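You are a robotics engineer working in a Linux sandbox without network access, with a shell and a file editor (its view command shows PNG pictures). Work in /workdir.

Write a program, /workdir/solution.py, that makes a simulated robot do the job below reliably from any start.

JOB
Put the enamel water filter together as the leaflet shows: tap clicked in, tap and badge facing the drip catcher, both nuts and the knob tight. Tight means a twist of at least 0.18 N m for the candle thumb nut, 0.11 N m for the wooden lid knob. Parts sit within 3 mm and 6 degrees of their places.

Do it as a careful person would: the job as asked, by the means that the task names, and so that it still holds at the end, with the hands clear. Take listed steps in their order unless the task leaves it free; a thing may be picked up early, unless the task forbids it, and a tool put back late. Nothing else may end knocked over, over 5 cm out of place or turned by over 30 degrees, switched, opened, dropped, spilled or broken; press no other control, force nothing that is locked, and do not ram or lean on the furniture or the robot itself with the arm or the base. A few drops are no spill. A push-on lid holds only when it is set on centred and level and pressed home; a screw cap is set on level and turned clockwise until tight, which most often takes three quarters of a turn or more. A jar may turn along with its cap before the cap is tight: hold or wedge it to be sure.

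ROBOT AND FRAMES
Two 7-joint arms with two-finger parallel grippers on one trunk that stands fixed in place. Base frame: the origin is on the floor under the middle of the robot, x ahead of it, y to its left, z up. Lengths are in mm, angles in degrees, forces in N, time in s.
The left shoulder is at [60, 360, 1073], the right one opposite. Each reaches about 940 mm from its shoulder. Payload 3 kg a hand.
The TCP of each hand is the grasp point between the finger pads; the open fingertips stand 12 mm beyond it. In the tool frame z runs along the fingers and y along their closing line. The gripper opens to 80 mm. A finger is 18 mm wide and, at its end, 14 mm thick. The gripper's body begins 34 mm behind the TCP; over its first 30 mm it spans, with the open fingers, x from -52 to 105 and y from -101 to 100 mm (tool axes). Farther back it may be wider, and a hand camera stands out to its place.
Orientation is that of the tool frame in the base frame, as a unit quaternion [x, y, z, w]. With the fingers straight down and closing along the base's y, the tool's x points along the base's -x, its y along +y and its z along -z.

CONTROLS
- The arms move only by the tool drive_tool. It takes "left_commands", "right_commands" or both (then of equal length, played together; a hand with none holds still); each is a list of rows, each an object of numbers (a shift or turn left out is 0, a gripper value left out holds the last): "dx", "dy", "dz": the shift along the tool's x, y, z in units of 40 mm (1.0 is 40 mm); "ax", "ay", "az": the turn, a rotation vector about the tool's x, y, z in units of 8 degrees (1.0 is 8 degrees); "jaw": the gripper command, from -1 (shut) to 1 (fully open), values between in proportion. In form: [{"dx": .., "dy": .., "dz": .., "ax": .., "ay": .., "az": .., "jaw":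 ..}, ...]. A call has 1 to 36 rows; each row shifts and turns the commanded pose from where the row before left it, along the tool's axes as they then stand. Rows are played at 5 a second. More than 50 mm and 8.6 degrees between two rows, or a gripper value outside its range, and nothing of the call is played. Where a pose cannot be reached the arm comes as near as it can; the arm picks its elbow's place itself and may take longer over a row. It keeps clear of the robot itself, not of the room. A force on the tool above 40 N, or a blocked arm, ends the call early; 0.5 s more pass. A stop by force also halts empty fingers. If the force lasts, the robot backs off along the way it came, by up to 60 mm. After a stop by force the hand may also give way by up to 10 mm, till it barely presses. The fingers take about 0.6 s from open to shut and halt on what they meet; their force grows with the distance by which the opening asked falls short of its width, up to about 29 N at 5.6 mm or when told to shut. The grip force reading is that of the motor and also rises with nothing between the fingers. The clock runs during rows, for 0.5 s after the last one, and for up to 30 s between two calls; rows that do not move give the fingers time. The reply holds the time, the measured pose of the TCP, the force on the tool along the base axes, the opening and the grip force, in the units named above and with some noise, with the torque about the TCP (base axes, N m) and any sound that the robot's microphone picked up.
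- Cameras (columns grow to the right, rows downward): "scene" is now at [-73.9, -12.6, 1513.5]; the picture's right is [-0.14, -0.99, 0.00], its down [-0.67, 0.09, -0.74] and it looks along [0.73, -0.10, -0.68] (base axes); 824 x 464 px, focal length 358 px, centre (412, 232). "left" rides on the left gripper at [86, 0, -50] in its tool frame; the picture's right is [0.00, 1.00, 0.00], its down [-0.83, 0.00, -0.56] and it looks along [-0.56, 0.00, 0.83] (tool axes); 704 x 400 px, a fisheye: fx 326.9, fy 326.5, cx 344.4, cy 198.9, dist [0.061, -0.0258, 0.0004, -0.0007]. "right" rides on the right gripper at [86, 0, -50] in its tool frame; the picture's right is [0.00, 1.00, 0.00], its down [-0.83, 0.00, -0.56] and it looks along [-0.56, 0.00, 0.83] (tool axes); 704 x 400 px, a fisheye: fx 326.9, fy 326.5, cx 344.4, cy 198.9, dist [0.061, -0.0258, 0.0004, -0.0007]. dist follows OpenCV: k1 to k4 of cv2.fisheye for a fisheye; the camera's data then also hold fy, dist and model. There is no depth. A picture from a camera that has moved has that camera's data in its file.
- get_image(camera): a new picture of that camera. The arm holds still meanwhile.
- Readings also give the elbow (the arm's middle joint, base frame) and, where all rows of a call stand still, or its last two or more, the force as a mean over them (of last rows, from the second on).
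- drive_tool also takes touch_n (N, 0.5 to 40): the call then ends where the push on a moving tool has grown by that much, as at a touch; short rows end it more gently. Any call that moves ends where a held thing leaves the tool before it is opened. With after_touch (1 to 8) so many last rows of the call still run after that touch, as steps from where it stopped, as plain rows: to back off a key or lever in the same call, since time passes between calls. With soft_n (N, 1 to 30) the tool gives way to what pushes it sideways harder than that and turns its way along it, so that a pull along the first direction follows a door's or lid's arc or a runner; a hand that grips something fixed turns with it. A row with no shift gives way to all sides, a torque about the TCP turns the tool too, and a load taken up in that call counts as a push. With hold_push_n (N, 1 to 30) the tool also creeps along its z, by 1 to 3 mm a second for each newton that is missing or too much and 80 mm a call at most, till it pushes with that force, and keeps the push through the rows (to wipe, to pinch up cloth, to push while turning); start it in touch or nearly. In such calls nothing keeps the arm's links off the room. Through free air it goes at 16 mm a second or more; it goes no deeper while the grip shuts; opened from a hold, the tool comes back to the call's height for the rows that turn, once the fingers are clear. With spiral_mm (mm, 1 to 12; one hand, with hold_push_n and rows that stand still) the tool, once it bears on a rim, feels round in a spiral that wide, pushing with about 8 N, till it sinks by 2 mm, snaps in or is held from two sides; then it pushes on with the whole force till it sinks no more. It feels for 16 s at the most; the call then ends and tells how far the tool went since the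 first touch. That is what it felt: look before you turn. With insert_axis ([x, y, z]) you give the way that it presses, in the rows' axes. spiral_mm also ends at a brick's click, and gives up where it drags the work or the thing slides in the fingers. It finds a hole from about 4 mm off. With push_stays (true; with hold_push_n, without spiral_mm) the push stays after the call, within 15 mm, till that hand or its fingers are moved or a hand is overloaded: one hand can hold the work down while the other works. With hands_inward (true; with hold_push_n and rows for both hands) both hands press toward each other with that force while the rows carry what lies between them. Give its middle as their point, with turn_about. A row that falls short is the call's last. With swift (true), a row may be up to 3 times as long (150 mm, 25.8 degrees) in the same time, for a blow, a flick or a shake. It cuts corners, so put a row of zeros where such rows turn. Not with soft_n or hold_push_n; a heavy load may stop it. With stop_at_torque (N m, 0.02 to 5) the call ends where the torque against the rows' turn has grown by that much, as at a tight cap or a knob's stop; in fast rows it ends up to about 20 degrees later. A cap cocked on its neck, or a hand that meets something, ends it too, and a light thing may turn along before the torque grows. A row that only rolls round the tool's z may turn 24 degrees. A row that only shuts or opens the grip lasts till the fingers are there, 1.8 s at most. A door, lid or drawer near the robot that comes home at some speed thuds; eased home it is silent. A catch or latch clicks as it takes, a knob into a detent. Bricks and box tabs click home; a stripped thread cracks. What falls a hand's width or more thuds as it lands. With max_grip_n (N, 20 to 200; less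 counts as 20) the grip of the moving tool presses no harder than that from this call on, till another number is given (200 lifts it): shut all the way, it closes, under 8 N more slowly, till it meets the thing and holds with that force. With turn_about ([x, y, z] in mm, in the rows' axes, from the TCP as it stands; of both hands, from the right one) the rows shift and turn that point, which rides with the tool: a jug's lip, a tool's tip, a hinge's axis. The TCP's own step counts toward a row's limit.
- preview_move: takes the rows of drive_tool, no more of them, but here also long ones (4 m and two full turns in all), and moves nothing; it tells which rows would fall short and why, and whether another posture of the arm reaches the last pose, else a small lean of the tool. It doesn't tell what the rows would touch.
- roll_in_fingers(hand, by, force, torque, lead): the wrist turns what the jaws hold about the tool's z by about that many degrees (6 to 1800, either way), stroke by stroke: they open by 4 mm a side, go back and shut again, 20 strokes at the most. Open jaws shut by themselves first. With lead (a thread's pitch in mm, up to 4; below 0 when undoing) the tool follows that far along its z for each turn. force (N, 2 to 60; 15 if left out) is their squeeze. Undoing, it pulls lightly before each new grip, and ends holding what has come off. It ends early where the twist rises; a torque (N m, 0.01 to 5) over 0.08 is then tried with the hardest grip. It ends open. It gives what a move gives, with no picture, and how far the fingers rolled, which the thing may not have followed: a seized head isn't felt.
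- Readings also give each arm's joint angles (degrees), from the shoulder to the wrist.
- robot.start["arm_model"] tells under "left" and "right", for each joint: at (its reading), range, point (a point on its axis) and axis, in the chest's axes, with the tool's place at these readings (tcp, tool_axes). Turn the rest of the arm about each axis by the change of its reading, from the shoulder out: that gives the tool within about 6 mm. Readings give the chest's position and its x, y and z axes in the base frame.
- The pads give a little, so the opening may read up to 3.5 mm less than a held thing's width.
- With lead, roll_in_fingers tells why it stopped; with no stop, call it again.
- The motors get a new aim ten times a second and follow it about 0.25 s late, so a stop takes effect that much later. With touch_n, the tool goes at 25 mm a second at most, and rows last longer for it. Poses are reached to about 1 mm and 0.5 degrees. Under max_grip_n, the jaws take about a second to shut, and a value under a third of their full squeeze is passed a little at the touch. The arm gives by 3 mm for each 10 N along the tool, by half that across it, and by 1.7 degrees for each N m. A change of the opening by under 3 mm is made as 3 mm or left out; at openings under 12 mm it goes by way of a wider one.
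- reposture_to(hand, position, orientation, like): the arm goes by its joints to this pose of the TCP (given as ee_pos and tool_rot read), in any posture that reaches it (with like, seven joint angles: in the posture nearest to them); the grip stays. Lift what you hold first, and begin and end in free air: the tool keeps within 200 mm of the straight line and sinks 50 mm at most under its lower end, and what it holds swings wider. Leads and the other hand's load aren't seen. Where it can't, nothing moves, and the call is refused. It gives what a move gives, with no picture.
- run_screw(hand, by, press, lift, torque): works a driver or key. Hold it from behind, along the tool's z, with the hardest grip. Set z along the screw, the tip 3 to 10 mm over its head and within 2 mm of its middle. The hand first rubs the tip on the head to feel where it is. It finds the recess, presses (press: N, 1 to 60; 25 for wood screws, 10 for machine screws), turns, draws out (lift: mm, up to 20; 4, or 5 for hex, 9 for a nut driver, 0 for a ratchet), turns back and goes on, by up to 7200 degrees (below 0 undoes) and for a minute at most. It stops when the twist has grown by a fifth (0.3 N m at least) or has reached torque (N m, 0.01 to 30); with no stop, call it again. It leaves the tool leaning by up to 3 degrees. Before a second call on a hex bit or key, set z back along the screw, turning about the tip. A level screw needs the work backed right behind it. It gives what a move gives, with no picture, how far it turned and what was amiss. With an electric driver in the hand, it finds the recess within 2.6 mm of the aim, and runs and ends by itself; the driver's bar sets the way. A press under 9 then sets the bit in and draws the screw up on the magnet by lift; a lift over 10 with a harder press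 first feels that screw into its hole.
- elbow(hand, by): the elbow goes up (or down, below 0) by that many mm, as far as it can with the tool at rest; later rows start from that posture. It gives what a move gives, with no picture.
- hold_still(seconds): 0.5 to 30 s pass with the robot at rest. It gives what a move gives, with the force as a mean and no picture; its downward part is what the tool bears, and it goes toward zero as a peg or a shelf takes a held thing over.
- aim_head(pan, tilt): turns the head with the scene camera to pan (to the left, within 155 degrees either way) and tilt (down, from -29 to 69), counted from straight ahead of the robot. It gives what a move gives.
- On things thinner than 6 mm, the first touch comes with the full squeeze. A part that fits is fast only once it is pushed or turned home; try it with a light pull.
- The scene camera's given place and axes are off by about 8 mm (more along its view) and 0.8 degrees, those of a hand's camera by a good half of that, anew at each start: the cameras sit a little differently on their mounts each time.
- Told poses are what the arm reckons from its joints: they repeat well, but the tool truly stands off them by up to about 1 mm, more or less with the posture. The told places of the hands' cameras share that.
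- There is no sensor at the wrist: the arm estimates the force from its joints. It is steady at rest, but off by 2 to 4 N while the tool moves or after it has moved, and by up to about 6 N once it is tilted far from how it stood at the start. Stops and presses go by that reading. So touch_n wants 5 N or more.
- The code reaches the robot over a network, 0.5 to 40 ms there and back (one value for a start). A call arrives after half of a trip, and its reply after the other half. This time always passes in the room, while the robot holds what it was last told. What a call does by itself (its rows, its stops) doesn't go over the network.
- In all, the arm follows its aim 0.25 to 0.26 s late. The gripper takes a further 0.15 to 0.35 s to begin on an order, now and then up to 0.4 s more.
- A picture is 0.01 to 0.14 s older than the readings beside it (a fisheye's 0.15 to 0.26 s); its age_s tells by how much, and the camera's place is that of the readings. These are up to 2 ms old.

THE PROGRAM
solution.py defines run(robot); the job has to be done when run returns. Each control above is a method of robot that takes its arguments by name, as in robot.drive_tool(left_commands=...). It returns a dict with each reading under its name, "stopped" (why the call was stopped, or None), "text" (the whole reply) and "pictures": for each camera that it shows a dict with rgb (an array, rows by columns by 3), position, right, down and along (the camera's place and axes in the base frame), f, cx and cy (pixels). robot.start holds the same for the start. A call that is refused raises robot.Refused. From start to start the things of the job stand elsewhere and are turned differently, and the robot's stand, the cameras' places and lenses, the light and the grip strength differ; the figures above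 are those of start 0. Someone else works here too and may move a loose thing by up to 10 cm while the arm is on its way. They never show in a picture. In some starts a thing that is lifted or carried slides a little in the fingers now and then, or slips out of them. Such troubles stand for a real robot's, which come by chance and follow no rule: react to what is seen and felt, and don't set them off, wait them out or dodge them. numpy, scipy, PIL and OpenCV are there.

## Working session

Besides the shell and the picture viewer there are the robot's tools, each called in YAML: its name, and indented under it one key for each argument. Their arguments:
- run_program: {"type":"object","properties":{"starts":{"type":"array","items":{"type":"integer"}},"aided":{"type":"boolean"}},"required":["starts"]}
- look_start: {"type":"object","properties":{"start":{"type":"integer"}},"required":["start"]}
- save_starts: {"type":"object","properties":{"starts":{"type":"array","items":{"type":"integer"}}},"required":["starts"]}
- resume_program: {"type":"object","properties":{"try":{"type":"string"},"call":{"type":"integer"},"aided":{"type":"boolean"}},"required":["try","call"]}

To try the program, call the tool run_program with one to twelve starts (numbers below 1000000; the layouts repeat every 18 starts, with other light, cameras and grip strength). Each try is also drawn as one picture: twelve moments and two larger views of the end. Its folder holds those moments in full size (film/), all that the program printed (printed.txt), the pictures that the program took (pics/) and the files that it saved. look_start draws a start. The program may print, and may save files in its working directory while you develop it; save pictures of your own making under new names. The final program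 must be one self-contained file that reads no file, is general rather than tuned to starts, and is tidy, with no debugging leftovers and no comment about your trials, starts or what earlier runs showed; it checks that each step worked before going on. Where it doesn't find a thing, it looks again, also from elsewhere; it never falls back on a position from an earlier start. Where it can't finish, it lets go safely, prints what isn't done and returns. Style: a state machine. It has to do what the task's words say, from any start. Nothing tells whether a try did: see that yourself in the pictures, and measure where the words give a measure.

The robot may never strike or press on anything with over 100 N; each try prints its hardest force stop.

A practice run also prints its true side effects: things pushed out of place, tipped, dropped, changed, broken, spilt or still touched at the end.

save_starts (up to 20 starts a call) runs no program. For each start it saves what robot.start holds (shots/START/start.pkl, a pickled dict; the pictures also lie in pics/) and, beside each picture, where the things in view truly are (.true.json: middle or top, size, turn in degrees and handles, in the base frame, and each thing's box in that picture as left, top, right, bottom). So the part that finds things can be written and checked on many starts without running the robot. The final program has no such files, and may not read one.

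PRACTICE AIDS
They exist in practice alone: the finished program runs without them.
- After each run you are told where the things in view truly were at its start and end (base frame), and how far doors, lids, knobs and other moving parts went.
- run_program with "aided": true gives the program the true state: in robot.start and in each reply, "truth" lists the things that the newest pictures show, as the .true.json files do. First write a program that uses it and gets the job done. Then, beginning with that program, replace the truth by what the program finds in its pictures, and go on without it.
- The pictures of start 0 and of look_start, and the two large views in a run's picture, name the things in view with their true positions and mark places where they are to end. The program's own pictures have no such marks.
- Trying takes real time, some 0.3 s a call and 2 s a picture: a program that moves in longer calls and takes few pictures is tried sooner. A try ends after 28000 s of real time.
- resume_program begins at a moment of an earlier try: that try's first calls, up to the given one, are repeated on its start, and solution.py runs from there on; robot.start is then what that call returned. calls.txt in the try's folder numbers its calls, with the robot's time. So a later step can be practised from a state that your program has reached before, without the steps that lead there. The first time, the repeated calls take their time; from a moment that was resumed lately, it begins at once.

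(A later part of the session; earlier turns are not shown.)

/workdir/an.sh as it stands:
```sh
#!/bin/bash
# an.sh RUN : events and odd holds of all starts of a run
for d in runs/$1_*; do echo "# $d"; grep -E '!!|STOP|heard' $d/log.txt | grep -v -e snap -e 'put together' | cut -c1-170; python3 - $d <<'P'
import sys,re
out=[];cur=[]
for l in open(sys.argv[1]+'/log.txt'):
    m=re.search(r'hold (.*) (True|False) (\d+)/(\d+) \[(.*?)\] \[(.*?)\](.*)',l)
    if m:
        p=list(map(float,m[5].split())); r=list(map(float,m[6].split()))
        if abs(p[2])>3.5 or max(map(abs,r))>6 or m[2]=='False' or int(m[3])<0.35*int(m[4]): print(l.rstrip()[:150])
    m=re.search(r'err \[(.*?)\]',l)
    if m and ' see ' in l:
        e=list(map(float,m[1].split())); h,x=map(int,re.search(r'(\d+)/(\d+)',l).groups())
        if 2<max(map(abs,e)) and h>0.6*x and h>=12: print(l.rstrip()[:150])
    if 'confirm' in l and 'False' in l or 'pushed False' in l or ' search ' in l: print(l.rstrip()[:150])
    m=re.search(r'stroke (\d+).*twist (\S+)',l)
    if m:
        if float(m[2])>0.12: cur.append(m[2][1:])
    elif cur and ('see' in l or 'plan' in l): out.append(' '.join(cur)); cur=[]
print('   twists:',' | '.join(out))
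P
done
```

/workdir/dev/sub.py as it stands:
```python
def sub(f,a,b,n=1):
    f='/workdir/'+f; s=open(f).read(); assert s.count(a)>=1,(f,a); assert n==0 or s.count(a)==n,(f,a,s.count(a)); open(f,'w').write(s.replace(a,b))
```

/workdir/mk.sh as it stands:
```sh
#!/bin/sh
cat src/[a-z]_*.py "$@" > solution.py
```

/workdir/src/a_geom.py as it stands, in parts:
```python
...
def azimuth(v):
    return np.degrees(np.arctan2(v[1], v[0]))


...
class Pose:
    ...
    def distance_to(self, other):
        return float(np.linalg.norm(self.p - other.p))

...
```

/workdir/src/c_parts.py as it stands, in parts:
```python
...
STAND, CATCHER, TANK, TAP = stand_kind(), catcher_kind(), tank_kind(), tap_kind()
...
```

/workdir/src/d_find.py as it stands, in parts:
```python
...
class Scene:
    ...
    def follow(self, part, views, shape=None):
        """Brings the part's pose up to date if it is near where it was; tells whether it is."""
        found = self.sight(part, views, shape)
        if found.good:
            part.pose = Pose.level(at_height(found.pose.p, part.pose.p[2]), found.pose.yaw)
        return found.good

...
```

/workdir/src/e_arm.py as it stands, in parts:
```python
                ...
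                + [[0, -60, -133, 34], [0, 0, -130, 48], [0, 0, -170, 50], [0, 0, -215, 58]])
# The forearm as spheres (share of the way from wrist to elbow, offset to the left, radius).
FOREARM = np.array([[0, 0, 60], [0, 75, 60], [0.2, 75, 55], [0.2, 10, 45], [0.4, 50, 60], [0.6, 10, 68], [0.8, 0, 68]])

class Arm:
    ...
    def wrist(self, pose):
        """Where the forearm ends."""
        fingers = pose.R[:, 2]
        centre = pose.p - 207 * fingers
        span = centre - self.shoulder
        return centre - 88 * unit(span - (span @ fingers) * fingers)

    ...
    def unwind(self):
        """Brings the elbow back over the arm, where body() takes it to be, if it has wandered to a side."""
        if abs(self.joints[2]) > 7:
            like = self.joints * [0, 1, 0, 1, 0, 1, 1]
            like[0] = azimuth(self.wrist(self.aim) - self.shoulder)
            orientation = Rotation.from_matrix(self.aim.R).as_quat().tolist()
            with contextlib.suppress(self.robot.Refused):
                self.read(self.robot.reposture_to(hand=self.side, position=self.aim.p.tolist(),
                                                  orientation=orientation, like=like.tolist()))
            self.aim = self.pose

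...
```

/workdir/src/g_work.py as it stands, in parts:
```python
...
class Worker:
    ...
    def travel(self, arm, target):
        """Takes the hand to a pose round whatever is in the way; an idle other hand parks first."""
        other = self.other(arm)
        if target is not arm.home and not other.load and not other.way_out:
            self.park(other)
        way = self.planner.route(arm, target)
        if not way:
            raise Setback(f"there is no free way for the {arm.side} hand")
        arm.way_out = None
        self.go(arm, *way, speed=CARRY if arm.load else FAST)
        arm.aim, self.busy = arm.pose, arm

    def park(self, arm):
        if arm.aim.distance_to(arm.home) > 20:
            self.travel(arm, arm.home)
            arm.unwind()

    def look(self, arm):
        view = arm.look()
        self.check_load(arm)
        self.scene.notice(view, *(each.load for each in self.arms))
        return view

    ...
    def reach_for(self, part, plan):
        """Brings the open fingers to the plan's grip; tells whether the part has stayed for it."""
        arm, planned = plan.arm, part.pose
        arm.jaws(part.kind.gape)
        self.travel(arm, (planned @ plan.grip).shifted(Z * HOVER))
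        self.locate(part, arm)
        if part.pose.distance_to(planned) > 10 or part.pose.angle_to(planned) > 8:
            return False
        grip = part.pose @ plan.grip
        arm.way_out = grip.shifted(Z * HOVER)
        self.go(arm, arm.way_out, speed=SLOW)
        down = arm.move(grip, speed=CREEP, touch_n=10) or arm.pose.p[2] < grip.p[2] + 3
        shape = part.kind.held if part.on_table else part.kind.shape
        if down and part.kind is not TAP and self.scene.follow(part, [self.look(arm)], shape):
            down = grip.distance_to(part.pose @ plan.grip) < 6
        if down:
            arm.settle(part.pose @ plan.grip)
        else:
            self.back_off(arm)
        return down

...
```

```bash
cd /workdir; cut -c1-200 runs/050_start57/log.txt
```

```text
   1  462 sw -11.7 [ 733.8 -209.9  857.2] [ 25.8  40.6 -15.6  93.2  13.8  48.  -40.6] [ 308.9 -264.  1261. ] t 461.9
   3  464   -> sw -4.4 [ 733.5 -209.6  857.1] [ 17.8  39.6  -6.1  93.5   5.5  47.1 -35.8] [ 315.  -287.9 1264. ] t 463.9
   6  468 A sw -2.4 [ 685.5  -20.4 1086.8] [31.6 30.2 -4.2 73.6  2.1 76.   7.3] [ 259.  -244.9 1305. ] t 468.5
   7  470   -> sw -2.4 [ 685.5  -20.4 1086.8] [31.6 30.3 -4.2 73.6  2.1 76.   7.3] [ 259.  -244.9 1305. ] t 469.5
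   9  472 B sw 0.8 [ 514.9  -45.5 1043.5] [ 39.7  -4.3  -3.7 133.5 -17.5  34.3  42.9] [ 108.  -327.  1394.2] t 472.2
  10  473   -> sw 0.8 [ 514.9  -45.5 1043.5] [ 39.7  -4.3  -3.7 133.5 -17.5  34.3  42.9] [ 108.  -327.  1394.2] t 473.2
  12  476 C sw -5.1 [ 687.8 -184.9 1043. ] [ 27.1  19.7 -13.2  96.7   5.1  64.  -47.4] [ 231.1 -293.7 1343. ] t 476.5
  14  479   -> sw 0.0 [ 688.  -183.7 1042.7] [ 15.7  19.3   0.   96.7   0.2  63.9 -44.3] [ 236.1 -310.8 1343.9] t 478.6
  16  482 H sw 0.6 [ 581.5 -500.4 1091.1] [  0.6  -2.2 -15.4 118.   -0.9  64.1 -14.6] [ 128.1 -381.  1391.9] t 482.0
  18  484   -> sw 0.7 [ 579.8 -500.6 1090.1] [  0.6  -2.4 -15.4 118.5  -0.9  63.9 -14.6] [ 126.2 -380.8 1392. ] t 484.2
  20  488 A sw 3.6 [ 687.4  -19.7 1087.7] [24.3 30.9  5.8 72.4 -2.7 76.7 10. ] [ 269.1 -256.9 1302.1] t 488.1
  21  489   -> sw 3.6 [ 687.4  -19.7 1087.8] [24.3 30.9  5.8 72.4 -2.7 76.7 10. ] [ 269.1 -256.9 1302.1] t 489.1
  23  492 C sw 2.9 [ 690.  -183.1 1044.1] [  9.   19.8   7.7  96.   -2.9  64.2 -42.3] [ 240.1 -320.  1343.1] t 492.0
  25  494   -> sw 0.7 [ 687.9 -184.  1043.3] [ 14.4  19.3   1.5  96.7  -0.6  63.9 -43.8] [ 236.  -313.2 1343.8] t 494.0
  27  498 H sw 0.6 [ 581.5 -500.6 1090.1] [ -0.9  -2.1 -14.1 118.   -0.5  64.2 -14.9] [ 128.1 -381.  1392. ] t 497.5
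  29  500   -> sw 0.6 [ 580.3 -500.4 1089.9] [ -0.9  -2.2 -14.1 118.2  -0.5  64.1 -14.9] [ 127.1 -381.  1392.1] t 499.7
  31  504 B2 sw 3.8 [ 601.2  -29.9 1109. ] [ 20.9   8.5  15.5 105.6 -23.6  58.2  72.5] [ 169.  -294.8 1374. ] t 503.7
  33  506   -> sw -0.8 [ 599.9  -29.8 1109.8] [ 47.    8.3 -12.2 105.8 -18.6  57.4  69.2] [ 158.1 -280.1 1373.9] t 506.2
  35  510 C sw -2.9 [ 688.4 -183.8 1042.3] [ 22.4  19.6  -7.8  96.5   3.3  64.  -46.5] [ 233.  -301.1 1343. ] t 510.1
  37  512   -> sw 0.2 [ 687.8 -184.  1043. ] [ 15.   19.5   0.8  96.4  -0.4  64.3 -44.2] [ 236.9 -311.  1343. ] t 512.1
  39  516 H sw 0.7 [ 579.6 -499.9 1088.4] [ -0.3  -2.3 -14.7 118.5  -0.3  64.  -14.9] [ 126.8 -381.2 1392.2] t 515.6
  41  518   -> sw 0.7 [ 579.5 -499.9 1089.5] [ -0.2  -2.4 -14.6 118.5  -0.8  64.  -14.5] [ 126.8 -381.2 1392.2] t 517.8
  43  521 D sw -1.0 [ 701.1 -329.8  881.1] [  4.3  29.5  -1.7 106.7   1.1  43.5 -57.8] [ 287. -345. 1308.] t 521.1
  44  522   -> sw -1.0 [ 701.2 -329.8  881.2] [  4.3  29.5  -1.7 106.7   1.1  43.5 -57.8] [ 287. -345. 1308.] t 522.1
  46  526 H sw 0.7 [ 580.1 -500.2 1089.7] [ -1.1  -2.6 -13.9 118.9  -0.3  63.3 -14.9] [ 125.  -381.1 1391.9] t 525.5
  48  528   -> sw 0.8 [ 580.2 -499.9 1089.8] [ -1.   -2.4 -13.8 118.5  -0.9  63.8 -14.4] [ 125.8 -381.1 1391.9] t 527.7
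  50  532 B sw -1.2 [ 514.8  -44.7 1045. ] [ 16.   -4.6  20.  133.3 -14.4  34.4  41.1] [ 102.  -319.  1394.1] t 531.8
  52  534   -> sw -1.2 [ 514.9  -44.6 1043.1] [ 16.   -4.4  20.  133.4 -14.6  34.2  41.3] [ 103.1 -318.  1394.1] t 533.6
  54  537 C sw 2.4 [ 688.2 -184.3 1044.2] [ 10.2  19.3   6.3  96.7  -2.7  63.9 -42.7] [ 237.1 -319.  1344. ] t 537.0
  55  538   -> sw 2.4 [ 688.2 -184.2 1044.2] [ 10.2  19.3   6.3  96.7  -2.7  63.9 -42.7] [ 237.1 -319.  1344. ] t 538.0
  55  538 end; cpu 1 s
```

```bash
cd /workdir; cat > /tmp/e.py <<'E'
import sys; sys.path.insert(0,'/workdir/dev')
from sub import sub
sub('src/e_arm.py','''        if abs(self.joints[2]) > 7:
            like = self.joints * [0, 1, 0, 1, 0, 1, 1]
            like[0] = azimuth(self.wrist(self.aim) - self.shoulder)
''','''        pitch, swing = np.radians(self.joints[1:3])
        if abs(np.sin(pitch) * np.sin(swing)) > 0.06:
            like = self.joints + 1.3 * self.joints[2] * np.array([np.cos(pitch), 0, -1, 0, 0, 0, 0])
''')
sub('src/e_arm.py','''# The forearm as spheres (share of the way from wrist to elbow, offset to the left, radius).
FOREARM = np.array([[0, 0, 60], [0, 75, 60], [0.2, 75, 55], [0.2, 10, 45], [0.4, 50, 60], [0.6, 10, 68], [0.8, 0, 68]])''','''# The forearm as spheres (share of the way from wrist to elbow, offset to the left, radius),
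# with room to both sides for a small swing of the elbow.
FOREARM = np.array([[0, -8, 60], [0, 40, 58], [0, 87, 60], [0.2, 87, 55], [0.2, 10, 50], [0.4, 58, 62], [0.6, 10, 68],
                    [0.8, 0, 68]])''')
sub('src/g_work.py','''        arm.aim, self.busy = arm.pose, arm
''','''        arm.aim, self.busy = arm.pose, arm
        if not arm.load:
            arm.unwind()
''')
sub('src/g_work.py','''            self.travel(arm, arm.home)
            arm.unwind()
''','''            self.travel(arm, arm.home)
''')
E
python3 /tmp/e.py; ./mk.sh; cd dev; (python3 dry.py 0 | cut -c1-220 > /tmp/d0.txt &  python3 dry.py 1 | cut -c1-320 > /tmp/d1.txt; wait); cat /tmp/d0.txt; cut -c1-20 /tmp/d1.txt | tr '\n' ';'; grep BAD /tmp/d1.txt
```

```text
15 0 OK  10.0 16s relay thumb nut [ 578. -168.]; relay candle seal [ 740. -276.]; relay candle seal [ 650. -276.]; relay drip catcher [596. 246.]
0 0 OK  -80.0 11s relay candle seal [614. 318.]; relay filter candle [ 668. -456.]
10 0 OK  -80.0 11s relay candle seal [596. 408.]; relay candle seal [ 704. -384.]; relay thumb nut [ 776. -510.]
16 0 OK  -50.0 11s relay thumb nut [ 596. -492.]; relay drip catcher [596. 318.]
17 0 OK  -30.0 12s relay lid knob [ 740. -438.]; relay thumb nut [578. 156.]; relay candle seal [ 650. -474.]
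2 0 OK  -40.0 18s relay thumb nut [596. 408.]; relay thumb nut [ 758. -330.]; relay candle seal [ 686. -258.]; relay filter candle [ 794. -420.]; relay lid knob [ 722. -294.]
6 0 OK  -40.0 12s relay lid knob [ 776. -474.]
1 0 OK  20.0 15s relay thumb nut [ 578. -240.]; relay candle seal [ 596. -474.]; relay lid knob [ 794. -330.]
3 0 OK  -30.0 8s 
4 0 OK  -110.0 10s relay thumb nut [ 722. -294.]; relay thumb nut [ 722. -330.]
5 0 OK  -10.0 19s relay filter candle [ 794. -384.]; relay candle seal [ 614. -438.]; relay candle seal [ 578. -258.]; relay thumb nut [ 776. -258.]
7 0 OK  20.0 11s relay thumb nut [578. 210.]
8 0 OK  -50.0 11s relay lid knob [ 596. -420.]; relay candle seal [596. 462.]
9 0 OK  -40.0 15s relay candle seal [ 578. -222.]; relay candle seal [ 704. -348.]; relay thumb nut [ 722. -366.]
11 0 OK  -50.0 12s relay candle seal [614. 480.]; relay candle seal [ 596. -510.]
12 0 OK  10.0 14s relay thumb nut [ 596. -222.]; relay candle seal [578. 246.]; relay drip catcher [650. 336.]
13 0 OK  -70.0 9s relay thumb nut [ 596. -312.]
14 0 OK  -30.0 9s 
15 1 OK  -30.0 17s m;0 1 OK  -80.0 12s mo;10 1 OK  -80.0 11s r;16 1 OK  -70.0 12s r;17 1 OK  -30.0 14s r;2 1 OK  -40.0 19s re;6 1 OK  -40.0 14s re;1 1 OK  20.0 16s mov;3 1 OK  -30.0 9s mov;4 1 OK  -110.0 14s r;5 1 OK  -10.0 20s re;7 1 OK  20.0 14s rel;8 1 OK  -50.0 12s re;9 1 OK  -40.0 17s re;11 1 OK  -50.0 12s r;12 1 OK  10.0 17s mo;13 1 OK  -70.0 10s m;14 1 OK  -30.0 10s m;
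```

```bash
cd /workdir; awk '$1>=150 && $1<=225' runs/048_start60/log.txt | cut -c1-190; awk '$1>=325 && $1<=362' runs/048_start60/log.txt | cut -c1-170; grep -h -A1 " aim " runs/04[578]*/log.txt | grep -v "^--" | grep -v heard | cut -c1-190 | grep aim
```

```text
 151  254     see tap 64/82 [691.1 333.8 728.2]  err [ 1.1  0.8 -1.8] yaw -0.6
 157  270   plan tank 2.3 right [787. -56. 898.] yaw 77 lean 15 -> [787. -56. 898.] yaw 77 lean 15
 161  276     see tank 59/73 [707.2 -36.9 797.5]  err [0.2 1.1 1.5] yaw 0.5
 165  283     see tank 10/10 [705.3 -32.7 797. ]  err [-1.7  5.3  1. ] yaw 0.5
 173  292    aim [575.9 -39.9 838.7] socket [-0.1  0.5 -0.6] err [0.2 0.1 0. ] yaw 0.5 err [0.7 0.8 4.2] yaw 0.7
 185  308    pushed False [562.6 -40.8 839.2] [-4.8 -0.2 -0.3]
 188  312    aim [576.  -38.6 838.9] socket [ 0.   1.8 -0.4] err [-0.8  0.1  0. ] yaw 0.5 err [0.7 1.2 3.9] yaw 0.8
 208  338     heard: snap
 213  343    pushed True [578.3 -38.3 841.5] [-3.9 -0.3 -2.2]
 221  356     see stand 120/138 [664.2 -37.5 729.9]  err [-0.8  0.5 -0.1] yaw -0.2
 221  356     see tank 70/73 [706.9 -36.6 795.9] tilt 0.3 err [-0.9  0.5 -0.1] yaw 0.6
 221  356    confirm tank True
 221  356     see tap 57/101 [590.  -38.1 796.2]  err [1.  0.9 1.2] yaw 2.8
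 221  356 == place_tank
 221  356 == fit_tap
 221  356 == place_chamber
 221  356   plan top chamber 0.4 right [ 790. -341.  830.] yaw -47 lean 0 -> [ 732. -116. 1006.] yaw 17 lean 0
 325  517 == place_candles
 325  517   plan filter candle 5.4 right [ 644. -239.  798.] yaw 30 lean 0 -> [706.   2. 998.] yaw 93 lean 0
 329  524     see filter candle 80/80 [ 644.9 -238.4  730.8]  err [ 0.9 -0.4  0.8]
 333  531     see filter candle 75/80 [ 644.7 -238.2  731.2]  err [ 0.7 -0.2  1.2]
 342  546     hold filter candle True 66/68 [ 0.1  0.  -1.5] [-0.3 -0.3  0.1] err [-0.3  0.3  1.7] tilt 1
 342  546     see top chamber 68/105 [707.7 -34.4 906.2]  err [-0.3  2.6  0.2] yaw -2.8
 345  548     hold filter candle True 66/67 [ 0.  -0.1 -1.6] [-0.2 -0.3  0.1] err [-0.5  0.7  1.6]
 345  548     see top chamber 79/86 [708.2 -36.6 907.3]  err [0.2 0.4 1.3] yaw -0.2
 349  552     hold filter candle True 66/68 [ 0.1 -0.  -1.5] [-0.3 -0.3  0.1] err [-0.1  0.1  1.3]
 349  552     see top chamber 67/73 [708.  -36.3 907.1]  err [0.  0.7 1.1] yaw 0.1
 355  576    lowered to 0.7 above [706.1   1.8 998.3] F [2.4 0.1 0.5] open 44.6
 360  584     see filter candle 62/81 [706.8   1.6 930.4] tilt 0.5 err [ 0.6 -0.3  0.4]
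 360  584    confirm filter candle True
 360  584   plan filter candle 3.5 right [ 587. -467.  798.] yaw 0 lean 0 -> [710. -75. 998.] yaw 93 lean 0
 225  376    aim [574.4 -81.3 839.4] socket [ 0.1 -0.7  0.2] err [-0.1  0.4  0. ] yaw -0.1 err [-0.6  0.4 -0.1] yaw 0.7
 213  359    aim [573.2  16.  840.1] socket [-0.1 -1.6  0.8] err [-0.9  0.2  0. ] yaw 0.2 err [-0.9 -1.4  0. ] yaw -0.9
 290  484    aim [575.4  19.6 839.1] socket [0.1 0.8 0. ] err [-0.8 -0.3 -0. ] yaw 0.4 err [0.6 0.2 0.2] yaw -0.4
 249  420    aim [574.4 -53.3 839.8] socket [-0.1  2.9  0.4] err [-0.3 -1.2  0. ] yaw 1.6 err [-1.4 -0.1 -0.1] yaw 0.7
 172  287    aim [574.8  15.3 840.7] socket [-0.   2.1  0.6] err [-0.3 -0.3  0. ] yaw 0.8 err [-1.4  0.2  0.6] yaw -0.2
 186  300    aim [575.5 -30.2 839.9] socket [-0.   2.2  0.5] err [0.4 0.  0. ] yaw 0.8 err [-0.6  0.1  0.4] yaw -0.2
 189  335    aim [573.9 -45.3 838.7] socket [-0.2  1.6 -0.4] err [ 0.3 -0.6  0. ] yaw -0.2 err [0.1 0.7 0.5] yaw -0.1
 204  353    aim [575.9 -28.7 838.7] socket [-0.   2.4 -0.6] err [-0.  -0.7  0. ] yaw 1.2 err [-1.8  0.1  0.3] yaw 0.2
 168  283    aim [576.4 -70.8 839.6] socket [0.  1.5 0. ] err [-0.4 -0.6  0. ] yaw 0.0 err [1.6 0.6 0.4] yaw -0.1
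 167  292    aim [576.3 -82.7 839.8] socket [-0.   1.9  0.3] err [-0.4 -0.4  0. ] yaw 1.0 err [-1.5  0.2  0.5] yaw 0.1
 143  244    aim [572.3 -23.5 839.9] socket [-0.1 -0.3  0.4] err [-0.1  0.9  0. ] yaw 0.4 err [ 0.1  0.3 -0.3] yaw -0.5
 173  292    aim [575.9 -39.9 838.7] socket [-0.1  0.5 -0.6] err [0.2 0.1 0. ] yaw 0.5 err [0.7 0.8 4.2] yaw 0.7
 188  312    aim [576.  -38.6 838.9] socket [ 0.   1.8 -0.4] err [-0.8  0.1  0. ] yaw 0.5 err [0.7 1.2 3.9] yaw 0.8
 184  325    aim [573.3 -53.8 839.9] socket [0.  1.2 0.7] err [-0.5 -0.5  0. ] yaw 0.5 err [1.1 0.7 0.3] yaw 0.4
 196  331    aim [574.6 -39.  839.3] socket [0.  2.5 0. ] err [-1.2 -1.   0. ] yaw 1.1 err [-1.5  0.3  0.4] yaw -0.7
```

```bash
cd /workdir; cat > /tmp/e.py <<'E'
import sys; sys.path.insert(0,'/workdir/dev')
from sub import sub
sub('src/g_work.py','''        shape = part.kind.held if part.on_table else part.kind.shape
        if down and part.kind is not TAP and self.scene.follow(part, [self.look(arm)], shape):
            down = grip.distance_to(part.pose @ plan.grip) < 6
''','''        if down and part.on_table and part.kind is not TAP:
            self.scene.follow(part, [self.look(arm)], part.kind.held)
            down = grip.distance_to(part.pose @ plan.grip) < 6
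''')
E
python3 /tmp/e.py; ./mk.sh dev/debug.py
```

```text
(no output)
```

run_program:
  starts: [57,63,73,74,76,77,82,87]
  aided: true

```text
start 57: the program ran to its end; ended at 1683 s after 1012 calls; force stops 0; side effects: none; picture: runs/051_start57/film.png
truly, at the start (base frame, mm): oak filter stand middle [749.0, -21.0, 767.0], turned -86.0 degrees; drip catcher middle [644.0, 161.0, 741.0], turned -108.0 degrees; enamel tank middle [867.0, 218.0, 790.0], turned -79.0 degrees; enamel top chamber middle [886.0, -240.0, 790.0], turned -1.0 degrees; candle seal middle [680.0, -347.0, 735.0], turned 58.0 degrees; filter candle middle [733.0, -210.0, 766.0], turned -129.0 degrees; candle seal middle [753.0, -481.0, 735.0], turned 164.0 degrees; filter candle middle [592.0, -249.0, 766.0], turned 36.0 degrees; enamel lid middle [799.0, 433.0, 755.0], turned 178.0 degrees; push-in tap middle [682.0, 292.0, 772.0], turned -95.0 degrees; candle thumb nut middle [619.0, -171.0, 737.0], turned -117.0 degrees; candle thumb nut middle [626.0, -448.0, 737.0], turned 77.0 degrees; wooden lid knob middle [755.0, -311.0, 741.0], turned 12.0 degrees; tap rest middle [674.0, 293.0, 742.0], turned -95.0 degrees
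truly, at the end (base frame, mm): oak filter stand middle [663.0, -19.0, 767.0], turned -90.0 degrees; drip catcher middle [560.0, -20.0, 755.0], turned 90.0 degrees; enamel tank middle [707.0, -18.0, 856.0], turned -88.0 degrees; enamel top chamber middle [708.0, -19.0, 966.0], turned -89.0 degrees; enamel lid middle [707.0, -21.0, 1044.0], turned 105.0 degrees; push-in tap middle [589.0, -22.0, 837.0], turned -88.0 degrees; wooden lid knob middle [707.0, -21.0, 1070.0], turned 12.0 degrees; tap rest middle [674.0, 293.0, 742.0], turned -95.0 degrees; bean packet middle [728.0, 740.0, 750.0], turned -6.0 degrees
1012 The water filter is put together.

start 63: the program ran to its end; ended at 1766 s after 1067 calls; force stops 0; side effects: none; picture: runs/051_start63/film.png
truly, at the start (base frame, mm): oak filter stand middle [789.0, 26.0, 767.0], turned -87.0 degrees; drip catcher middle [655.0, 213.0, 741.0], turned 94.0 degrees; enamel tank middle [839.0, 309.0, 790.0], turned -84.0 degrees; enamel top chamber middle [838.0, -227.0, 790.0], turned -89.0 degrees; candle seal middle [586.0, -8.0, 735.0], turned -139.0 degrees; filter candle middle [662.0, -444.0, 766.0], turned 154.0 degrees; candle seal middle [646.0, -130.0, 735.0], turned 10.0 degrees; filter candle middle [814.0, -369.0, 766.0], turned -21.0 degrees; enamel lid middle [715.0, 551.0, 755.0], turned 62.0 degrees; push-in tap middle [645.0, 323.0, 772.0], turned -112.0 degrees; candle thumb nut middle [688.0, -184.0, 737.0], turned 60.0 degrees; candle thumb nut middle [558.0, 110.0, 737.0], turned 139.0 degrees; wooden lid knob middle [633.0, -294.0, 741.0], turned -173.0 degrees; tap rest middle [638.0, 326.0, 742.0], turned -112.0 degrees
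truly, at the end (base frame, mm): oak filter stand middle [665.0, -27.0, 767.0], turned -83.0 degrees; drip catcher middle [562.0, -39.0, 755.0], turned 96.0 degrees; enamel tank middle [709.0, -22.0, 856.0], turned -82.0 degrees; enamel top chamber middle [707.0, -23.0, 966.0], turned -82.0 degrees; enamel lid middle [707.0, -25.0, 1044.0], turned -7.0 degrees; push-in tap middle [591.0, -38.0, 837.0], turned -82.0 degrees; wooden lid knob middle [707.0, -25.0, 1070.0], turned -56.0 degrees; tap rest middle [638.0, 326.0, 742.0], turned -112.0 degrees
truly, parts that move: yellow mailer right inner wall turns from 90 (shut) to 0 (open) degrees: 0 at the start, 0 to 0 on the way, 0 at the end; yellow mailer right wall top turns from 90 (shut) to 0 (open) degrees: 0 at the start, 0 to 0 on the way, 0 at the end
1067 The water filter is put together.

start 73: the program ran to its end; ended at 2085 s after 1275 calls; force stops 0; side effects: none; picture: runs/051_start73/film.png
truly, at the start (base frame, mm): oak filter stand middle [769.0, 41.0, 767.0], turned -87.0 degrees; drip catcher middle [574.0, 310.0, 741.0], turned -89.0 degrees; enamel tank middle [818.0, 308.0, 790.0], turned -106.0 degrees; enamel top chamber middle [833.0, -172.0, 790.0], turned -92.0 degrees; candle seal middle [583.0, -61.0, 735.0], turned 13.0 degrees; filter candle middle [738.0, -372.0, 766.0], turned -11.0 degrees; candle seal middle [674.0, -234.0, 735.0], turned -14.0 degrees; filter candle middle [627.0, -134.0, 766.0], turned -55.0 degrees; enamel lid middle [745.0, 581.0, 755.0], turned 152.0 degrees; push-in tap middle [615.0, 412.0, 772.0], turned -104.0 degrees; candle thumb nut middle [585.0, 23.0, 737.0], turned -75.0 degrees; candle thumb nut middle [635.0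, -373.0, 737.0], turned 100.0 degrees; wooden lid knob middle [866.0, -330.0, 741.0], turned 96.0 degrees; tap rest middle [607.0, 414.0, 742.0], turned -104.0 degrees
truly, at the end (base frame, mm): oak filter stand middle [666.0, 12.0, 767.0], turned -84.0 degrees; drip catcher middle [563.0, 0.0, 755.0], turned -84.0 degrees; enamel tank middle [709.0, 18.0, 856.0], turned -84.0 degrees; enamel top chamber middle [709.0, 18.0, 966.0], turned -84.0 degrees; enamel lid middle [710.0, 19.0, 1044.0], turned 66.0 degrees; push-in tap middle [592.0, 5.0, 837.0], turned -84.0 degrees; wooden lid knob middle [710.0, 19.0, 1070.0], turned -170.0 degrees; tap rest middle [607.0, 414.0, 742.0], turned -104.0 degrees
truly, parts that move: yellow mailer right inner wall turns from 90 (shut) to 0 (open) degrees: 0 at the start, 0 to 0 on the way, 0 at the end
406 place_candles: there is no free way for the right hand
535 place_candles: the filter candle is not down on its seal
1275 The water filter is put together.

start 74: the program ran to its end; ended at 2165 s after 1353 calls; force stops 0; side effects: none; picture: runs/051_start74/film.png
truly, at the start (base frame, mm): oak filter stand middle [791.0, 102.0, 767.0], turned -86.0 degrees; drip catcher middle [563.0, 249.0, 741.0], turned -82.0 degrees; enamel tank middle [886.0, 333.0, 790.0], turned -86.0 degrees; enamel top chamber middle [929.0, -167.0, 790.0], turned -32.0 degrees; candle seal middle [552.0, -81.0, 735.0], turned -156.0 degrees; filter candle middle [931.0, -332.0, 766.0], turned -50.0 degrees; candle seal middle [632.0, -358.0, 735.0], turned -169.0 degrees; filter candle middle [575.0, -230.0, 766.0], turned -107.0 degrees; enamel lid middle [827.0, 582.0, 755.0], turned 94.0 degrees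; push-in tap middle [721.0, 326.0, 772.0], turned -127.0 degrees; candle thumb nut middle [591.0, 131.0, 737.0], turned 1.0 degrees; candle thumb nut middle [718.0, -118.0, 737.0], turned 2.0 degrees; wooden lid knob middle [774.0, -216.0, 741.0], turned -166.0 degrees
truly, at the end (base frame, mm): oak filter stand middle [669.0, -40.0, 767.0], turned -89.0 degrees; drip catcher middle [565.0, -40.0, 755.0], turned -89.0 degrees; enamel tank middle [713.0, -38.0, 856.0], turned -91.0 degrees; enamel top chamber middle [713.0, -37.0, 966.0], turned -88.0 degrees; enamel lid middle [713.0, -37.0, 1044.0], turned 63.0 degrees; push-in tap middle [594.0, -36.0, 837.0], turned -91.0 degrees; wooden lid knob middle [713.0, -37.0, 1070.0], turned -76.0 degrees; tap rest middle [714.0, 331.0, 742.0], turned -127.0 degrees
166 place_tank: the tank is no longer in the fingers
1147 fit_knob: the fingers got no hold of the lid knob
1353 The water filter is put together.

start 76: the program ran to its end; ended at 1876 s after 1161 calls; force stops 0; side effects: none; picture: runs/051_start76/film.png
truly, at the start (base frame, mm): oak filter stand middle [776.0, -110.0, 767.0], turned -90.0 degrees; drip catcher middle [625.0, 61.0, 741.0], turned 67.0 degrees; enamel tank middle [876.0, 120.0, 790.0], turned -103.0 degrees; enamel top chamber middle [875.0, -346.0, 790.0], turned -160.0 degrees; candle seal middle [596.0, -253.0, 735.0], turned 95.0 degrees; filter candle middle [655.0, -370.0, 766.0], turned -133.0 degrees; candle seal middle [841.0, -493.0, 735.0], turned -144.0 degrees; filter candle middle [691.0, -502.0, 766.0], turned 140.0 degrees; enamel lid middle [722.0, 355.0, 755.0], turned -79.0 degrees; push-in tap middle [607.0, 177.0, 772.0],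 turned -112.0 degrees; candle thumb nut middle [591.0, -189.0, 737.0], turned 30.0 degrees; candle thumb nut middle [573.0, -468.0, 737.0], turned -126.0 degrees; wooden lid knob middle [613.0, -611.0, 741.0], turned -79.0 degrees; tap rest middle [600.0, 180.0, 742.0], turned -112.0 degrees
truly, at the end (base frame, mm): oak filter stand middle [666.0, -111.0, 767.0], turned -90.0 degrees; drip catcher middle [563.0, -112.0, 755.0], turned 91.0 degrees; enamel tank middle [710.0, -110.0, 856.0], turned -89.0 degrees; enamel top chamber middle [709.0, -110.0, 966.0], turned -89.0 degrees; enamel lid middle [710.0, -110.0, 1044.0], turned -124.0 degrees; push-in tap middle [592.0, -112.0, 837.0], turned -89.0 degrees; wooden lid knob middle [710.0, -110.0, 1070.0], turned -80.0 degrees; bean packet middle [728.0, 640.0, 750.0], turned -6.0 degrees
truly, parts that move: yellow mailer right inner wall turns from 90 (shut) to 0 (open) degrees: 0 at the start, 0 to 0 on the way, 0 at the end
429 fit_nuts: the right hand stopped on its way: stopped in row 27 (right hand): the arm was blocked (forearm on s
1161 The water filter is put together.

start 77: the program ran to its end; ended at 1893 s after 1138 calls; force stops 0; side effects: none; picture: runs/051_start77/film.png
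truly, at the start (base frame, mm): oak filter stand middle [776.0, 90.0, 767.0], turned -90.0 degrees; drip catcher middle [608.0, 270.0, 741.0], turned 20.0 degrees; enamel tank middle [803.0, 307.0, 790.0], turned -92.0 degrees; enamel top chamber middle [889.0, -171.0, 790.0], turned -21.0 degrees; candle seal middle [651.0, -84.0, 735.0], turned -33.0 degrees; filter candle middle [582.0, -45.0, 766.0], turned -119.0 degrees; candle seal middle [583.0, 157.0, 735.0], turned 59.0 degrees; filter candle middle [628.0, -154.0, 766.0], turned -41.0 degrees; enamel lid middle [801.0, 549.0, 755.0], turned -135.0 degrees; push-in tap middle [624.0, 451.0, 772.0], turned -92.0 degrees; candle thumb nut middle [728.0, -194.0, 737.0], turned 9.0 degrees; candle thumb nut middle [617.0, -340.0, 737.0], turned -172.0 degrees; wooden lid knob middle [691.0, -311.0, 741.0], turned 60.0 degrees; tap rest middle [616.0, 451.0, 742.0], turned -92.0 degrees
truly, at the end (base frame, mm): oak filter stand middle [666.0, -2.0, 767.0], turned -87.0 degrees; drip catcher middle [562.0, -7.0, 755.0], turned -87.0 degrees; enamel tank middle [709.0, 0.0, 856.0], turned -86.0 degrees; enamel top chamber middle [708.0, 0.0, 966.0], turned -87.0 degrees; enamel lid middle [708.0, 0.0, 1044.0], turned 128.0 degrees; push-in tap middle [591.0, -8.0, 837.0], turned -86.0 degrees; wooden lid knob middle [708.0, 0.0, 1070.0], turned -172.0 degrees; tap rest middle [616.0, 451.0, 742.0], turned -92.0 degrees
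330 place_seals: the fingers did not close on the candle seal
1138 The water filter is put together.

start 82: the program ran to its end; ended at 1979 s after 1208 calls; force stops 0; side effects: none; picture: runs/051_start82/film.png
truly, at the start (base frame, mm): oak filter stand middle [783.0, -73.0, 767.0], turned -91.0 degrees; drip catcher middle [611.0, 91.0, 741.0], turned -144.0 degrees; enamel tank middle [826.0, 149.0, 790.0], turned -101.0 degrees; enamel top chamber middle [879.0, -331.0, 790.0], turned 122.0 degrees; candle seal middle [589.0, -83.0, 735.0], turned 172.0 degrees; filter candle middle [668.0, -244.0, 766.0], turned -163.0 degrees; candle seal middle [579.0, -167.0, 735.0], turned -37.0 degrees; filter candle middle [679.0, -487.0, 766.0], turned -26.0 degrees; enamel lid middle [775.0, 420.0, 755.0], turned 11.0 degrees; push-in tap middle [593.0, 279.0, 772.0], turned -110.0 degrees; candle thumb nut middle [566.0, -454.0, 737.0], turned 146.0 degrees; candle thumb nut middle [898.0, -517.0, 737.0], turned 115.0 degrees; wooden lid knob middle [628.0, -323.0, 741.0], turned -63.0 degrees; tap rest middle [585.0, 281.0, 742.0], turned -110.0 degrees
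truly, at the end (base frame, mm): oak filter stand middle [667.0, -82.0, 767.0], turned -91.0 degrees; drip catcher middle [563.0, -80.0, 755.0], turned 89.0 degrees; enamel tank middle [711.0, -82.0, 856.0], turned -91.0 degrees; enamel top chamber middle [710.0, -83.0, 966.0], turned -91.0 degrees; enamel lid middle [711.0, -83.0, 1044.0], turned -20.0 degrees; push-in tap middle [593.0, -81.0, 837.0], turned -91.0 degrees; wooden lid knob middle [711.0, -83.0, 1070.0], turned -49.0 degrees; tap rest middle [585.0, 281.0, 742.0], turned -110.0 degrees; bean packet middle [728.0, 690.0, 750.0], turned -6.0 degrees
truly, parts that move: yellow mailer right inner wall turns from 90 (shut) to 0 (open) degrees: 0 at the start, 0 to 0 on the way, 0 at the end
1208 The water filter is put together.

start 87: the program ran to its end; ended at 1935 s after 1163 calls; force stops 0; side effects: none; picture: runs/051_start87/film.png
truly, at the start (base frame, mm): oak filter stand middle [764.0, 96.0, 767.0], turned -86.0 degrees; drip catcher middle [577.0, 307.0, 741.0], turned 125.0 degrees; enamel tank middle [757.0, 343.0, 790.0], turned 86.0 degrees; enamel top chamber middle [916.0, -125.0, 790.0], turned 6.0 degrees; candle seal middle [679.0, -96.0, 735.0], turned -44.0 degrees; filter candle middle [698.0, -395.0, 766.0], turned -87.0 degrees; candle seal middle [577.0, 49.0, 735.0], turned 52.0 degrees; filter candle middle [694.0, -174.0, 766.0], turned -140.0 degrees; enamel lid middle [728.0, 617.0, 755.0], turned 52.0 degrees; push-in tap middle [605.0, 423.0, 772.0], turned -61.0 degrees; candle thumb nut middle [576.0, 151.0, 737.0], turned -167.0 degrees; candle thumb nut middle [574.0, -325.0, 737.0], turned -51.0 degrees; wooden lid knob middle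 [834.0, -328.0, 741.0], turned -4.0 degrees; tap rest middle [598.0, 419.0, 742.0], turned -61.0 degrees
truly, at the end (base frame, mm): oak filter stand middle [663.0, 14.0, 767.0], turned -88.0 degrees; drip catcher middle [559.0, 12.0, 755.0], turned -88.0 degrees; enamel tank middle [707.0, 17.0, 856.0], turned -88.0 degrees; enamel top chamber middle [706.0, 16.0, 966.0], turned -89.0 degrees; enamel lid middle [706.0, 16.0, 1044.0], turned -41.0 degrees; push-in tap middle [588.0, 13.0, 837.0], turned -88.0 degrees; wooden lid knob middle [706.0, 16.0, 1070.0], turned 8.0 degrees; tap rest middle [598.0, 419.0, 742.0], turned -61.0 degrees
truly, parts that move: yellow mailer right inner wall turns from 90 (shut) to 0 (open) degrees: 0 at the start, 0 to 0 on the way, 0 at the end
1163 The water filter is put together.
```

```bash
cd /workdir; ./an.sh 051
```

```text
# runs/051_start57
 189  298     see tap 60/89 [590.5 -22.6 796.1]  err [2.5 0.4 1.1] yaw 1.7
   twists: .15 .33 | .16 .31 | .24
# runs/051_start63
   twists: .26 .21 .16 .38 | .23 .39 | .32
# runs/051_start73
 406  643 !! place_candles: there is no free way for the right hand
 535  865 !! place_candles: the filter candle is not down on its seal
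 242  394     search lid False [744.6 581.  730. ] err [-0.4  0.   0.5]
 535  865    confirm filter candle False
 572  912     see filter candle 37/60 [704.5  53.9 928.9]  err [ 0.5 -2.1 -1.1]
1130 1858     search stand False [666.9  11.2 730. ] err [ 0.9 -0.8  0. ] yaw 0.4
1136 1863     search stand False [666.9  11.2 730. ] err [ 0.9 -0.8  0. ] yaw 0.4
1141 1867     search stand False [666.9  11.2 730. ] err [ 0.9 -0.8  0. ] yaw 0.4
   twists: .21 .36 | .32 | .16 .28
# runs/051_start74
 166  290     STOP stopped in row 5 (left hand): the held thing left the tool; the commanded pose is now the measured one
 166  290 !! place_tank: the tank is no longer in the fingers
1147 1851 !! fit_knob: the fingers got no hold of the lid knob
1115 1808     see lid knob 37/48 [ 776.6 -224.9  733.2]  err [ 2.6 -8.9  3.2]
1124 1820     see lid knob 35/48 [ 776.1 -224.   732.7]  err [ 2.1 -8.   2.7]
1133 1832     see lid knob 36/48 [ 776.3 -223.8  733.1]  err [ 2.3 -7.8  3.1]
1142 1845     see lid knob 35/48 [ 777.4 -227.4  734.4]  err [  3.4 -11.4   4.4]
1193 1909     see lid knob 34/48 [ 777.4 -226.3  733.8]  err [  3.4 -10.3   3.8]
1211 1937     hold lid knob True 9/38 [-0.6  0.  -0.1] [-0.1  0.2  0.1] err [-0.7  1.6  0.4]
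   twists: .19 .25 .33 | .33 | .15 .27
# runs/051_start76
 429  702     STOP stopped in row 27 (right hand): the arm was blocked (forearm on something outside); the commanded pose is now 
 429  702 !! fit_nuts: the right hand stopped on its way: stopped in row 27 (right hand): the arm was blocked (forearm on something outside); the commanded pose is now th
1042 1675     STOP stopped in row 5 (right hand): it sank and bears again, or is held from two sides; the commanded pose is now t
  83  161     search candle seal False [ 596.5 -253.4  730. ] err [ 0.5 -0.4  0. ]
 333  521     search filter candle True [ 578.6 -343.5  730. ] err [ 0.6 -0.5  0. ]
   twists: .20 .34 | .13 .20 .38 | .31
# runs/051_start77
 330  549 !! place_seals: the fingers did not close on the candle seal
 324  542     search candle seal False [ 595.9 -438.4  730. ] err [-86.1 -43.4   0. ]
 733 1234     hold thumb nut True 15/43 [ 0.1 -0.  -0.9] [-0.3 -0.2  0.4] err [0.5 0.1 1.2]
 946 1606     hold lid True 42/48 [1.4 0.2 6.4] [ 0.3 -0.1  0.2] err [ 0.5 -0.1  1. ]
 952 1611     hold lid True 42/48 [1.4 0.1 6.5] [ 0.2 -0.2  0.2] err [-0.1 -0.3  0.7]
 957 1615     hold lid True 43/49 [1.4 0.  6.5] [ 0.3 -0.1  0.2] err [-0.3 -0.6  0.3]
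   twists: .15 .30 | .20 .34 | .18 .17
# runs/051_start82
  36   79     search stand False [783.1 -72.8 730. ] err [-44.9  24.2   0. ] yaw -1.6
  60  124     search stand False [783.1 -72.8 730. ] err [-44.9  24.2   0. ] yaw -1.6
  85  166     search stand False [783.1 -72.8 730. ] err [-44.9  24.2   0. ] yaw -1.6
  85  166     search stand False [783.1 -72.8 730. ] err [-44.9  24.2   0. ] yaw -1.6
  89  169     search stand True [828.2 -97.8 730. ] err [ 0.2 -0.8  0. ] yaw -0.5
 197  333     search lid False [774.4 419.7 730. ] err [-0.6 -0.3  0.5]
 224  364     hold tank True 48/56 [ 0.2 -0.2  4.1] [ 1.5 -0.   0.1] err [-0.8 -0.1 -0.7] yaw -0.2 tilt 1
 228  367     hold tank True 48/56 [ 0.4 -0.1  4.2] [1.5 0.1 0.4] err [-0.6  0.2 -0.1] yaw 0.0
   twists: .18 .28 .32 | .14 .22 .23 .25 | .26
# runs/051_start87
 149  271     search lid False [725.5 617.9 730. ] err [-2.5  0.9  0.5]
 166  294     see stand 59/87 [660.4  16.1 729.1]  err [-1.6  2.1 -0.9] yaw -0.1
 277  450     search lid False [725.5 617.9 730. ] err [-2.5  0.9  0.5]
 317  512     see top chamber 68/89 [ 915.  -122.5  727.9]  err [-1.   2.5 -2.1] yaw -0.7
 327  525     hold top chamber True 13/17 [ 1.4 -0.1  3.7] [-1.9 -1.1  0. ] err [-1.7  3.5 -4.4] yaw 0.2 tilt 1
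 792 1322     hold thumb nut True 14/42 [ 0.1  0.  -0.3] [-0.1 -0.1 -0.2] err [-0.8  0.7 -0.4]
1002 1681     see lid knob 48/48 [ 831.9 -327.2  729.2]  err [-2.1  0.8 -0.8]
1006 1688     see lid knob 47/48 [ 831.7 -326.8  729. ]  err [-2.3  1.2 -1. ]
   twists: .25 .30 | .25 .25 | .15 .28
```

```bash
cd /workdir; awk '$1>=392 && $1<=407' runs/051_start73/log.txt | cut -c1-170; echo ...; awk '$1>=436 && $1<=625' runs/051_start73/log.txt | grep -v == | cut -c1-170
```

```text
 392  622 == place_candles
 392  622   plan filter candle 11.4 right [ 739. -372.  798.] yaw 0 lean 20 -> [ 703.   55. 1006.] yaw -66 lean 20
 397  630     see filter candle 78/79 [ 738.5 -372.1  730.4]  err [ 0.5 -0.1  0.4]
 401  637     see filter candle 62/62 [ 738.6 -372.1  730.2]  err [ 0.6 -0.1  0.2]
 406  643 !! place_candles: there is no free way for the right hand
 406  643 == recover
...
 439  686   stock missing []
 447  694     see stand 227/253 [666.3  11.  730.5]  err [0.3 0.  0.5] yaw 0.4
 447  694     see top chamber 90/96 [709.   16.3 906.6]  err [-0.   0.3  0.6] yaw -0.5
 447  694     turn tank True 6.9 82/103 err [ 0.7 -0.2  0. ] yaw -0.1
 447  694     turn top chamber True 8.3 40/40 err [-0.   0.3  0. ] yaw -0.7
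 447  694   plan filter candle 11.4 right [ 738. -373.  798.] yaw 15 lean 20 -> [ 703.   55. 1006.] yaw -67 lean 20
 452  702     see filter candle 77/79 [ 738.1 -372.7  730.4]  err [ 0.1 -0.7  0.4]
 456  708     see filter candle 60/60 [ 738.3 -373.   730.4]  err [ 0.3 -1.   0.4]
 466  726     hold filter candle True 48/48 [ 0.5 -0.  -0.6] [0.3 0.1 0.1] err [-0.2 -0.3  0.8]
 466  726     see top chamber 68/73 [708.7  16.8 906.5]  err [-0.3  0.8  0.5] yaw -0.6
 470  730     hold filter candle True 48/48 [ 0.4 -0.1 -0.8] [ 0.3 -0.1  0.1] err [-0.1 -0.1  0.7]
 470  730     see top chamber 63/65 [708.7  16.3 906.5]  err [-0.3  0.3  0.5] yaw -0.6
 474  749    lowered to 4.2 above [ 703.1   57.5 1009.7] F [ 0.9 -0.1 -1.6] open 44.2
 477  756     hold filter candle True 48/48 [ 0.4 -0.1 -0.7] [ 0.2 -0.1  0.1] err [ 0.4 -0.4  1.1]
 477  756     see top chamber 65/66 [708.5  18.2 906.6]  err [0.5 0.2 0.6] yaw 0.3
 483  761     hold filter candle True 48/48 [ 0.4 -0.1 -0.8] [ 0.3 -0.2  0.1] err [ 0.4 -0.1  0.9]
 483  761     see top chamber 64/65 [708.6  18.1 906.6]  err [0.6 0.1 0.6] yaw 0.3
 486  763     hold filter candle True 48/48 [ 0.4 -0.1 -0.8] [ 0.3 -0.2  0.1] err [-0.1 -0.5  0.8]
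 486  763     see top chamber 63/65 [708.5  18.3 906.6]  err [0.5 0.3 0.6] yaw 0.2
 493  785    lowered to 3.9 above [ 703.9   59.2 1009.6] F [ 0.3 -1.7 -1.4] open 44.2
 496  793     hold filter candle True 48/48 [ 0.4 -0.1 -0.8] [ 0.2 -0.4  0.1] err [-0.3  0.4  1.1]
 496  793     see top chamber 62/64 [708.4  19.5 906.6]  err [0.4 0.5 0.6] yaw 0.1
 502  797     hold filter candle True 48/48 [ 0.4 -0.  -0.8] [ 0.2 -0.4  0.1] err [ 0.3 -0.8  0.6]
 502  797     see top chamber 62/65 [708.5  19.3 906.5]  err [0.5 0.3 0.5] yaw 0.0
 508  802     hold filter candle True 48/48 [ 0.3 -0.  -0.7] [ 0.2 -0.4  0.1] err [-0.3 -0.7  0.6]
 508  802     see top chamber 63/65 [708.4  19.2 906.4]  err [0.4 0.2 0.4] yaw 0.1
 515  824    lowered to 3.6 above [ 701.6   58.7 1009.3] F [ 2.3 -1.9 -1.9] open 44.2
 518  832     hold filter candle True 48/48 [ 0.5  0.  -0.7] [ 0.1 -0.4  0.1] err [-0.1  0.1  1. ] tilt 1
 518  832     see top chamber 60/63 [707.5  19.9 906.5]  err [ 0.5 -0.1  0.5] yaw 0.1
 524  836     hold filter candle True 48/48 [ 0.5  0.  -0.8] [ 0.1 -0.5  0.1] err [-0.2 -0.6  0.9]
 524  836     see top chamber 63/65 [707.5  19.7 906.5]  err [ 0.5 -0.3  0.5] yaw 0.0
 530  857    lowered to 1.2 above [ 704.3   55.1 1006.8] F [ 0.3  1.  -2.5] open 44.2
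 535  865     see filter candle 70/82 [704.8  55.2 930.1] tilt 0.3 err [ 0.8 -0.6  0.1]
 535  865    confirm filter candle False
 535  865 !! place_candles: the filter candle is not down on its seal
 558  892   stock missing []
 566  901     see stand 224/253 [666.5  11.3 730.7]  err [ 0.5 -0.7  0.7] yaw 0.4
 566  901     see top chamber 95/101 [709.   18.  906.8]  err [ 0.  -0.   0.8] yaw 1.0
 566  901     turn tank True 6.8 78/103 err [-0.2 -0.9  0. ] yaw -0.2
 566  901     turn top chamber True 7.3 40/40 err [ 0. -0.  0.] yaw 0.3
 566  901   plan filter candle 10.0 left [705.  56. 998.] yaw -82 lean 0 -> [704.  57. 998.] yaw -83 lean 0
 572  912     see filter candle 37/60 [704.5  53.9 928.9]  err [ 0.5 -2.1 -1.1]
 583  927     hold filter candle True 65/67 [1.7 0.  0.4] [-0.4 -0.1 -0.1] err [0.1 0.3 1. ]
 583  927     see top chamber 90/94 [708.7  18.1 906.6]  err [-0.3  0.1  0.6] yaw 0.7
 589  932     hold filter candle True 64/67 [ 1.6 -0.   0.3] [-0.3 -0.2 -0.1] err [ 0.4 -0.4  0.6]
 589  932     see top chamber 80/84 [708.8  18.1 906.9]  err [-0.2  0.1  0.9] yaw 0.8
 593  954    lowered to -0.3 above [703.4  54.9 998.9] F [1.9 0.5 0.4] open 43.4
 599  963     see filter candle 68/81 [703.7  56.1 929.9] tilt 0.7 err [ 0.5 -0.5 -0.1]
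 599  963    confirm filter candle True
 599  963   plan filter candle 5.5 right [ 627. -134.  798.] yaw 30 lean 0 -> [714. -21. 998.] yaw 98 lean 0
 605  973     see filter candle 80/80 [ 627.4 -133.6  730.5]  err [0.4 0.4 0.5]
 609  980     see filter candle 59/63 [ 627.1 -133.7  730.5]  err [0.1 0.3 0.5]
 618  995     hold filter candle True 48/51 [-0.5  0.1 -1.1] [ 0.3 -0.1 -0.1] err [-0.3 -0.5  1.3]
 618  995     see top chamber 93/99 [708.9  17.8 906.8]  err [-0.1 -0.2  0.8] yaw 0.6
 622  998     hold filter candle True 49/51 [-0.7  0.1 -1.1] [ 0.2 -0.2 -0.1] err [-0.   0.3  0.9] tilt 1
 622  998     see top chamber 76/86 [708.9  17.9 906.7]  err [-0.1 -0.1  0.7] yaw 0.7
```

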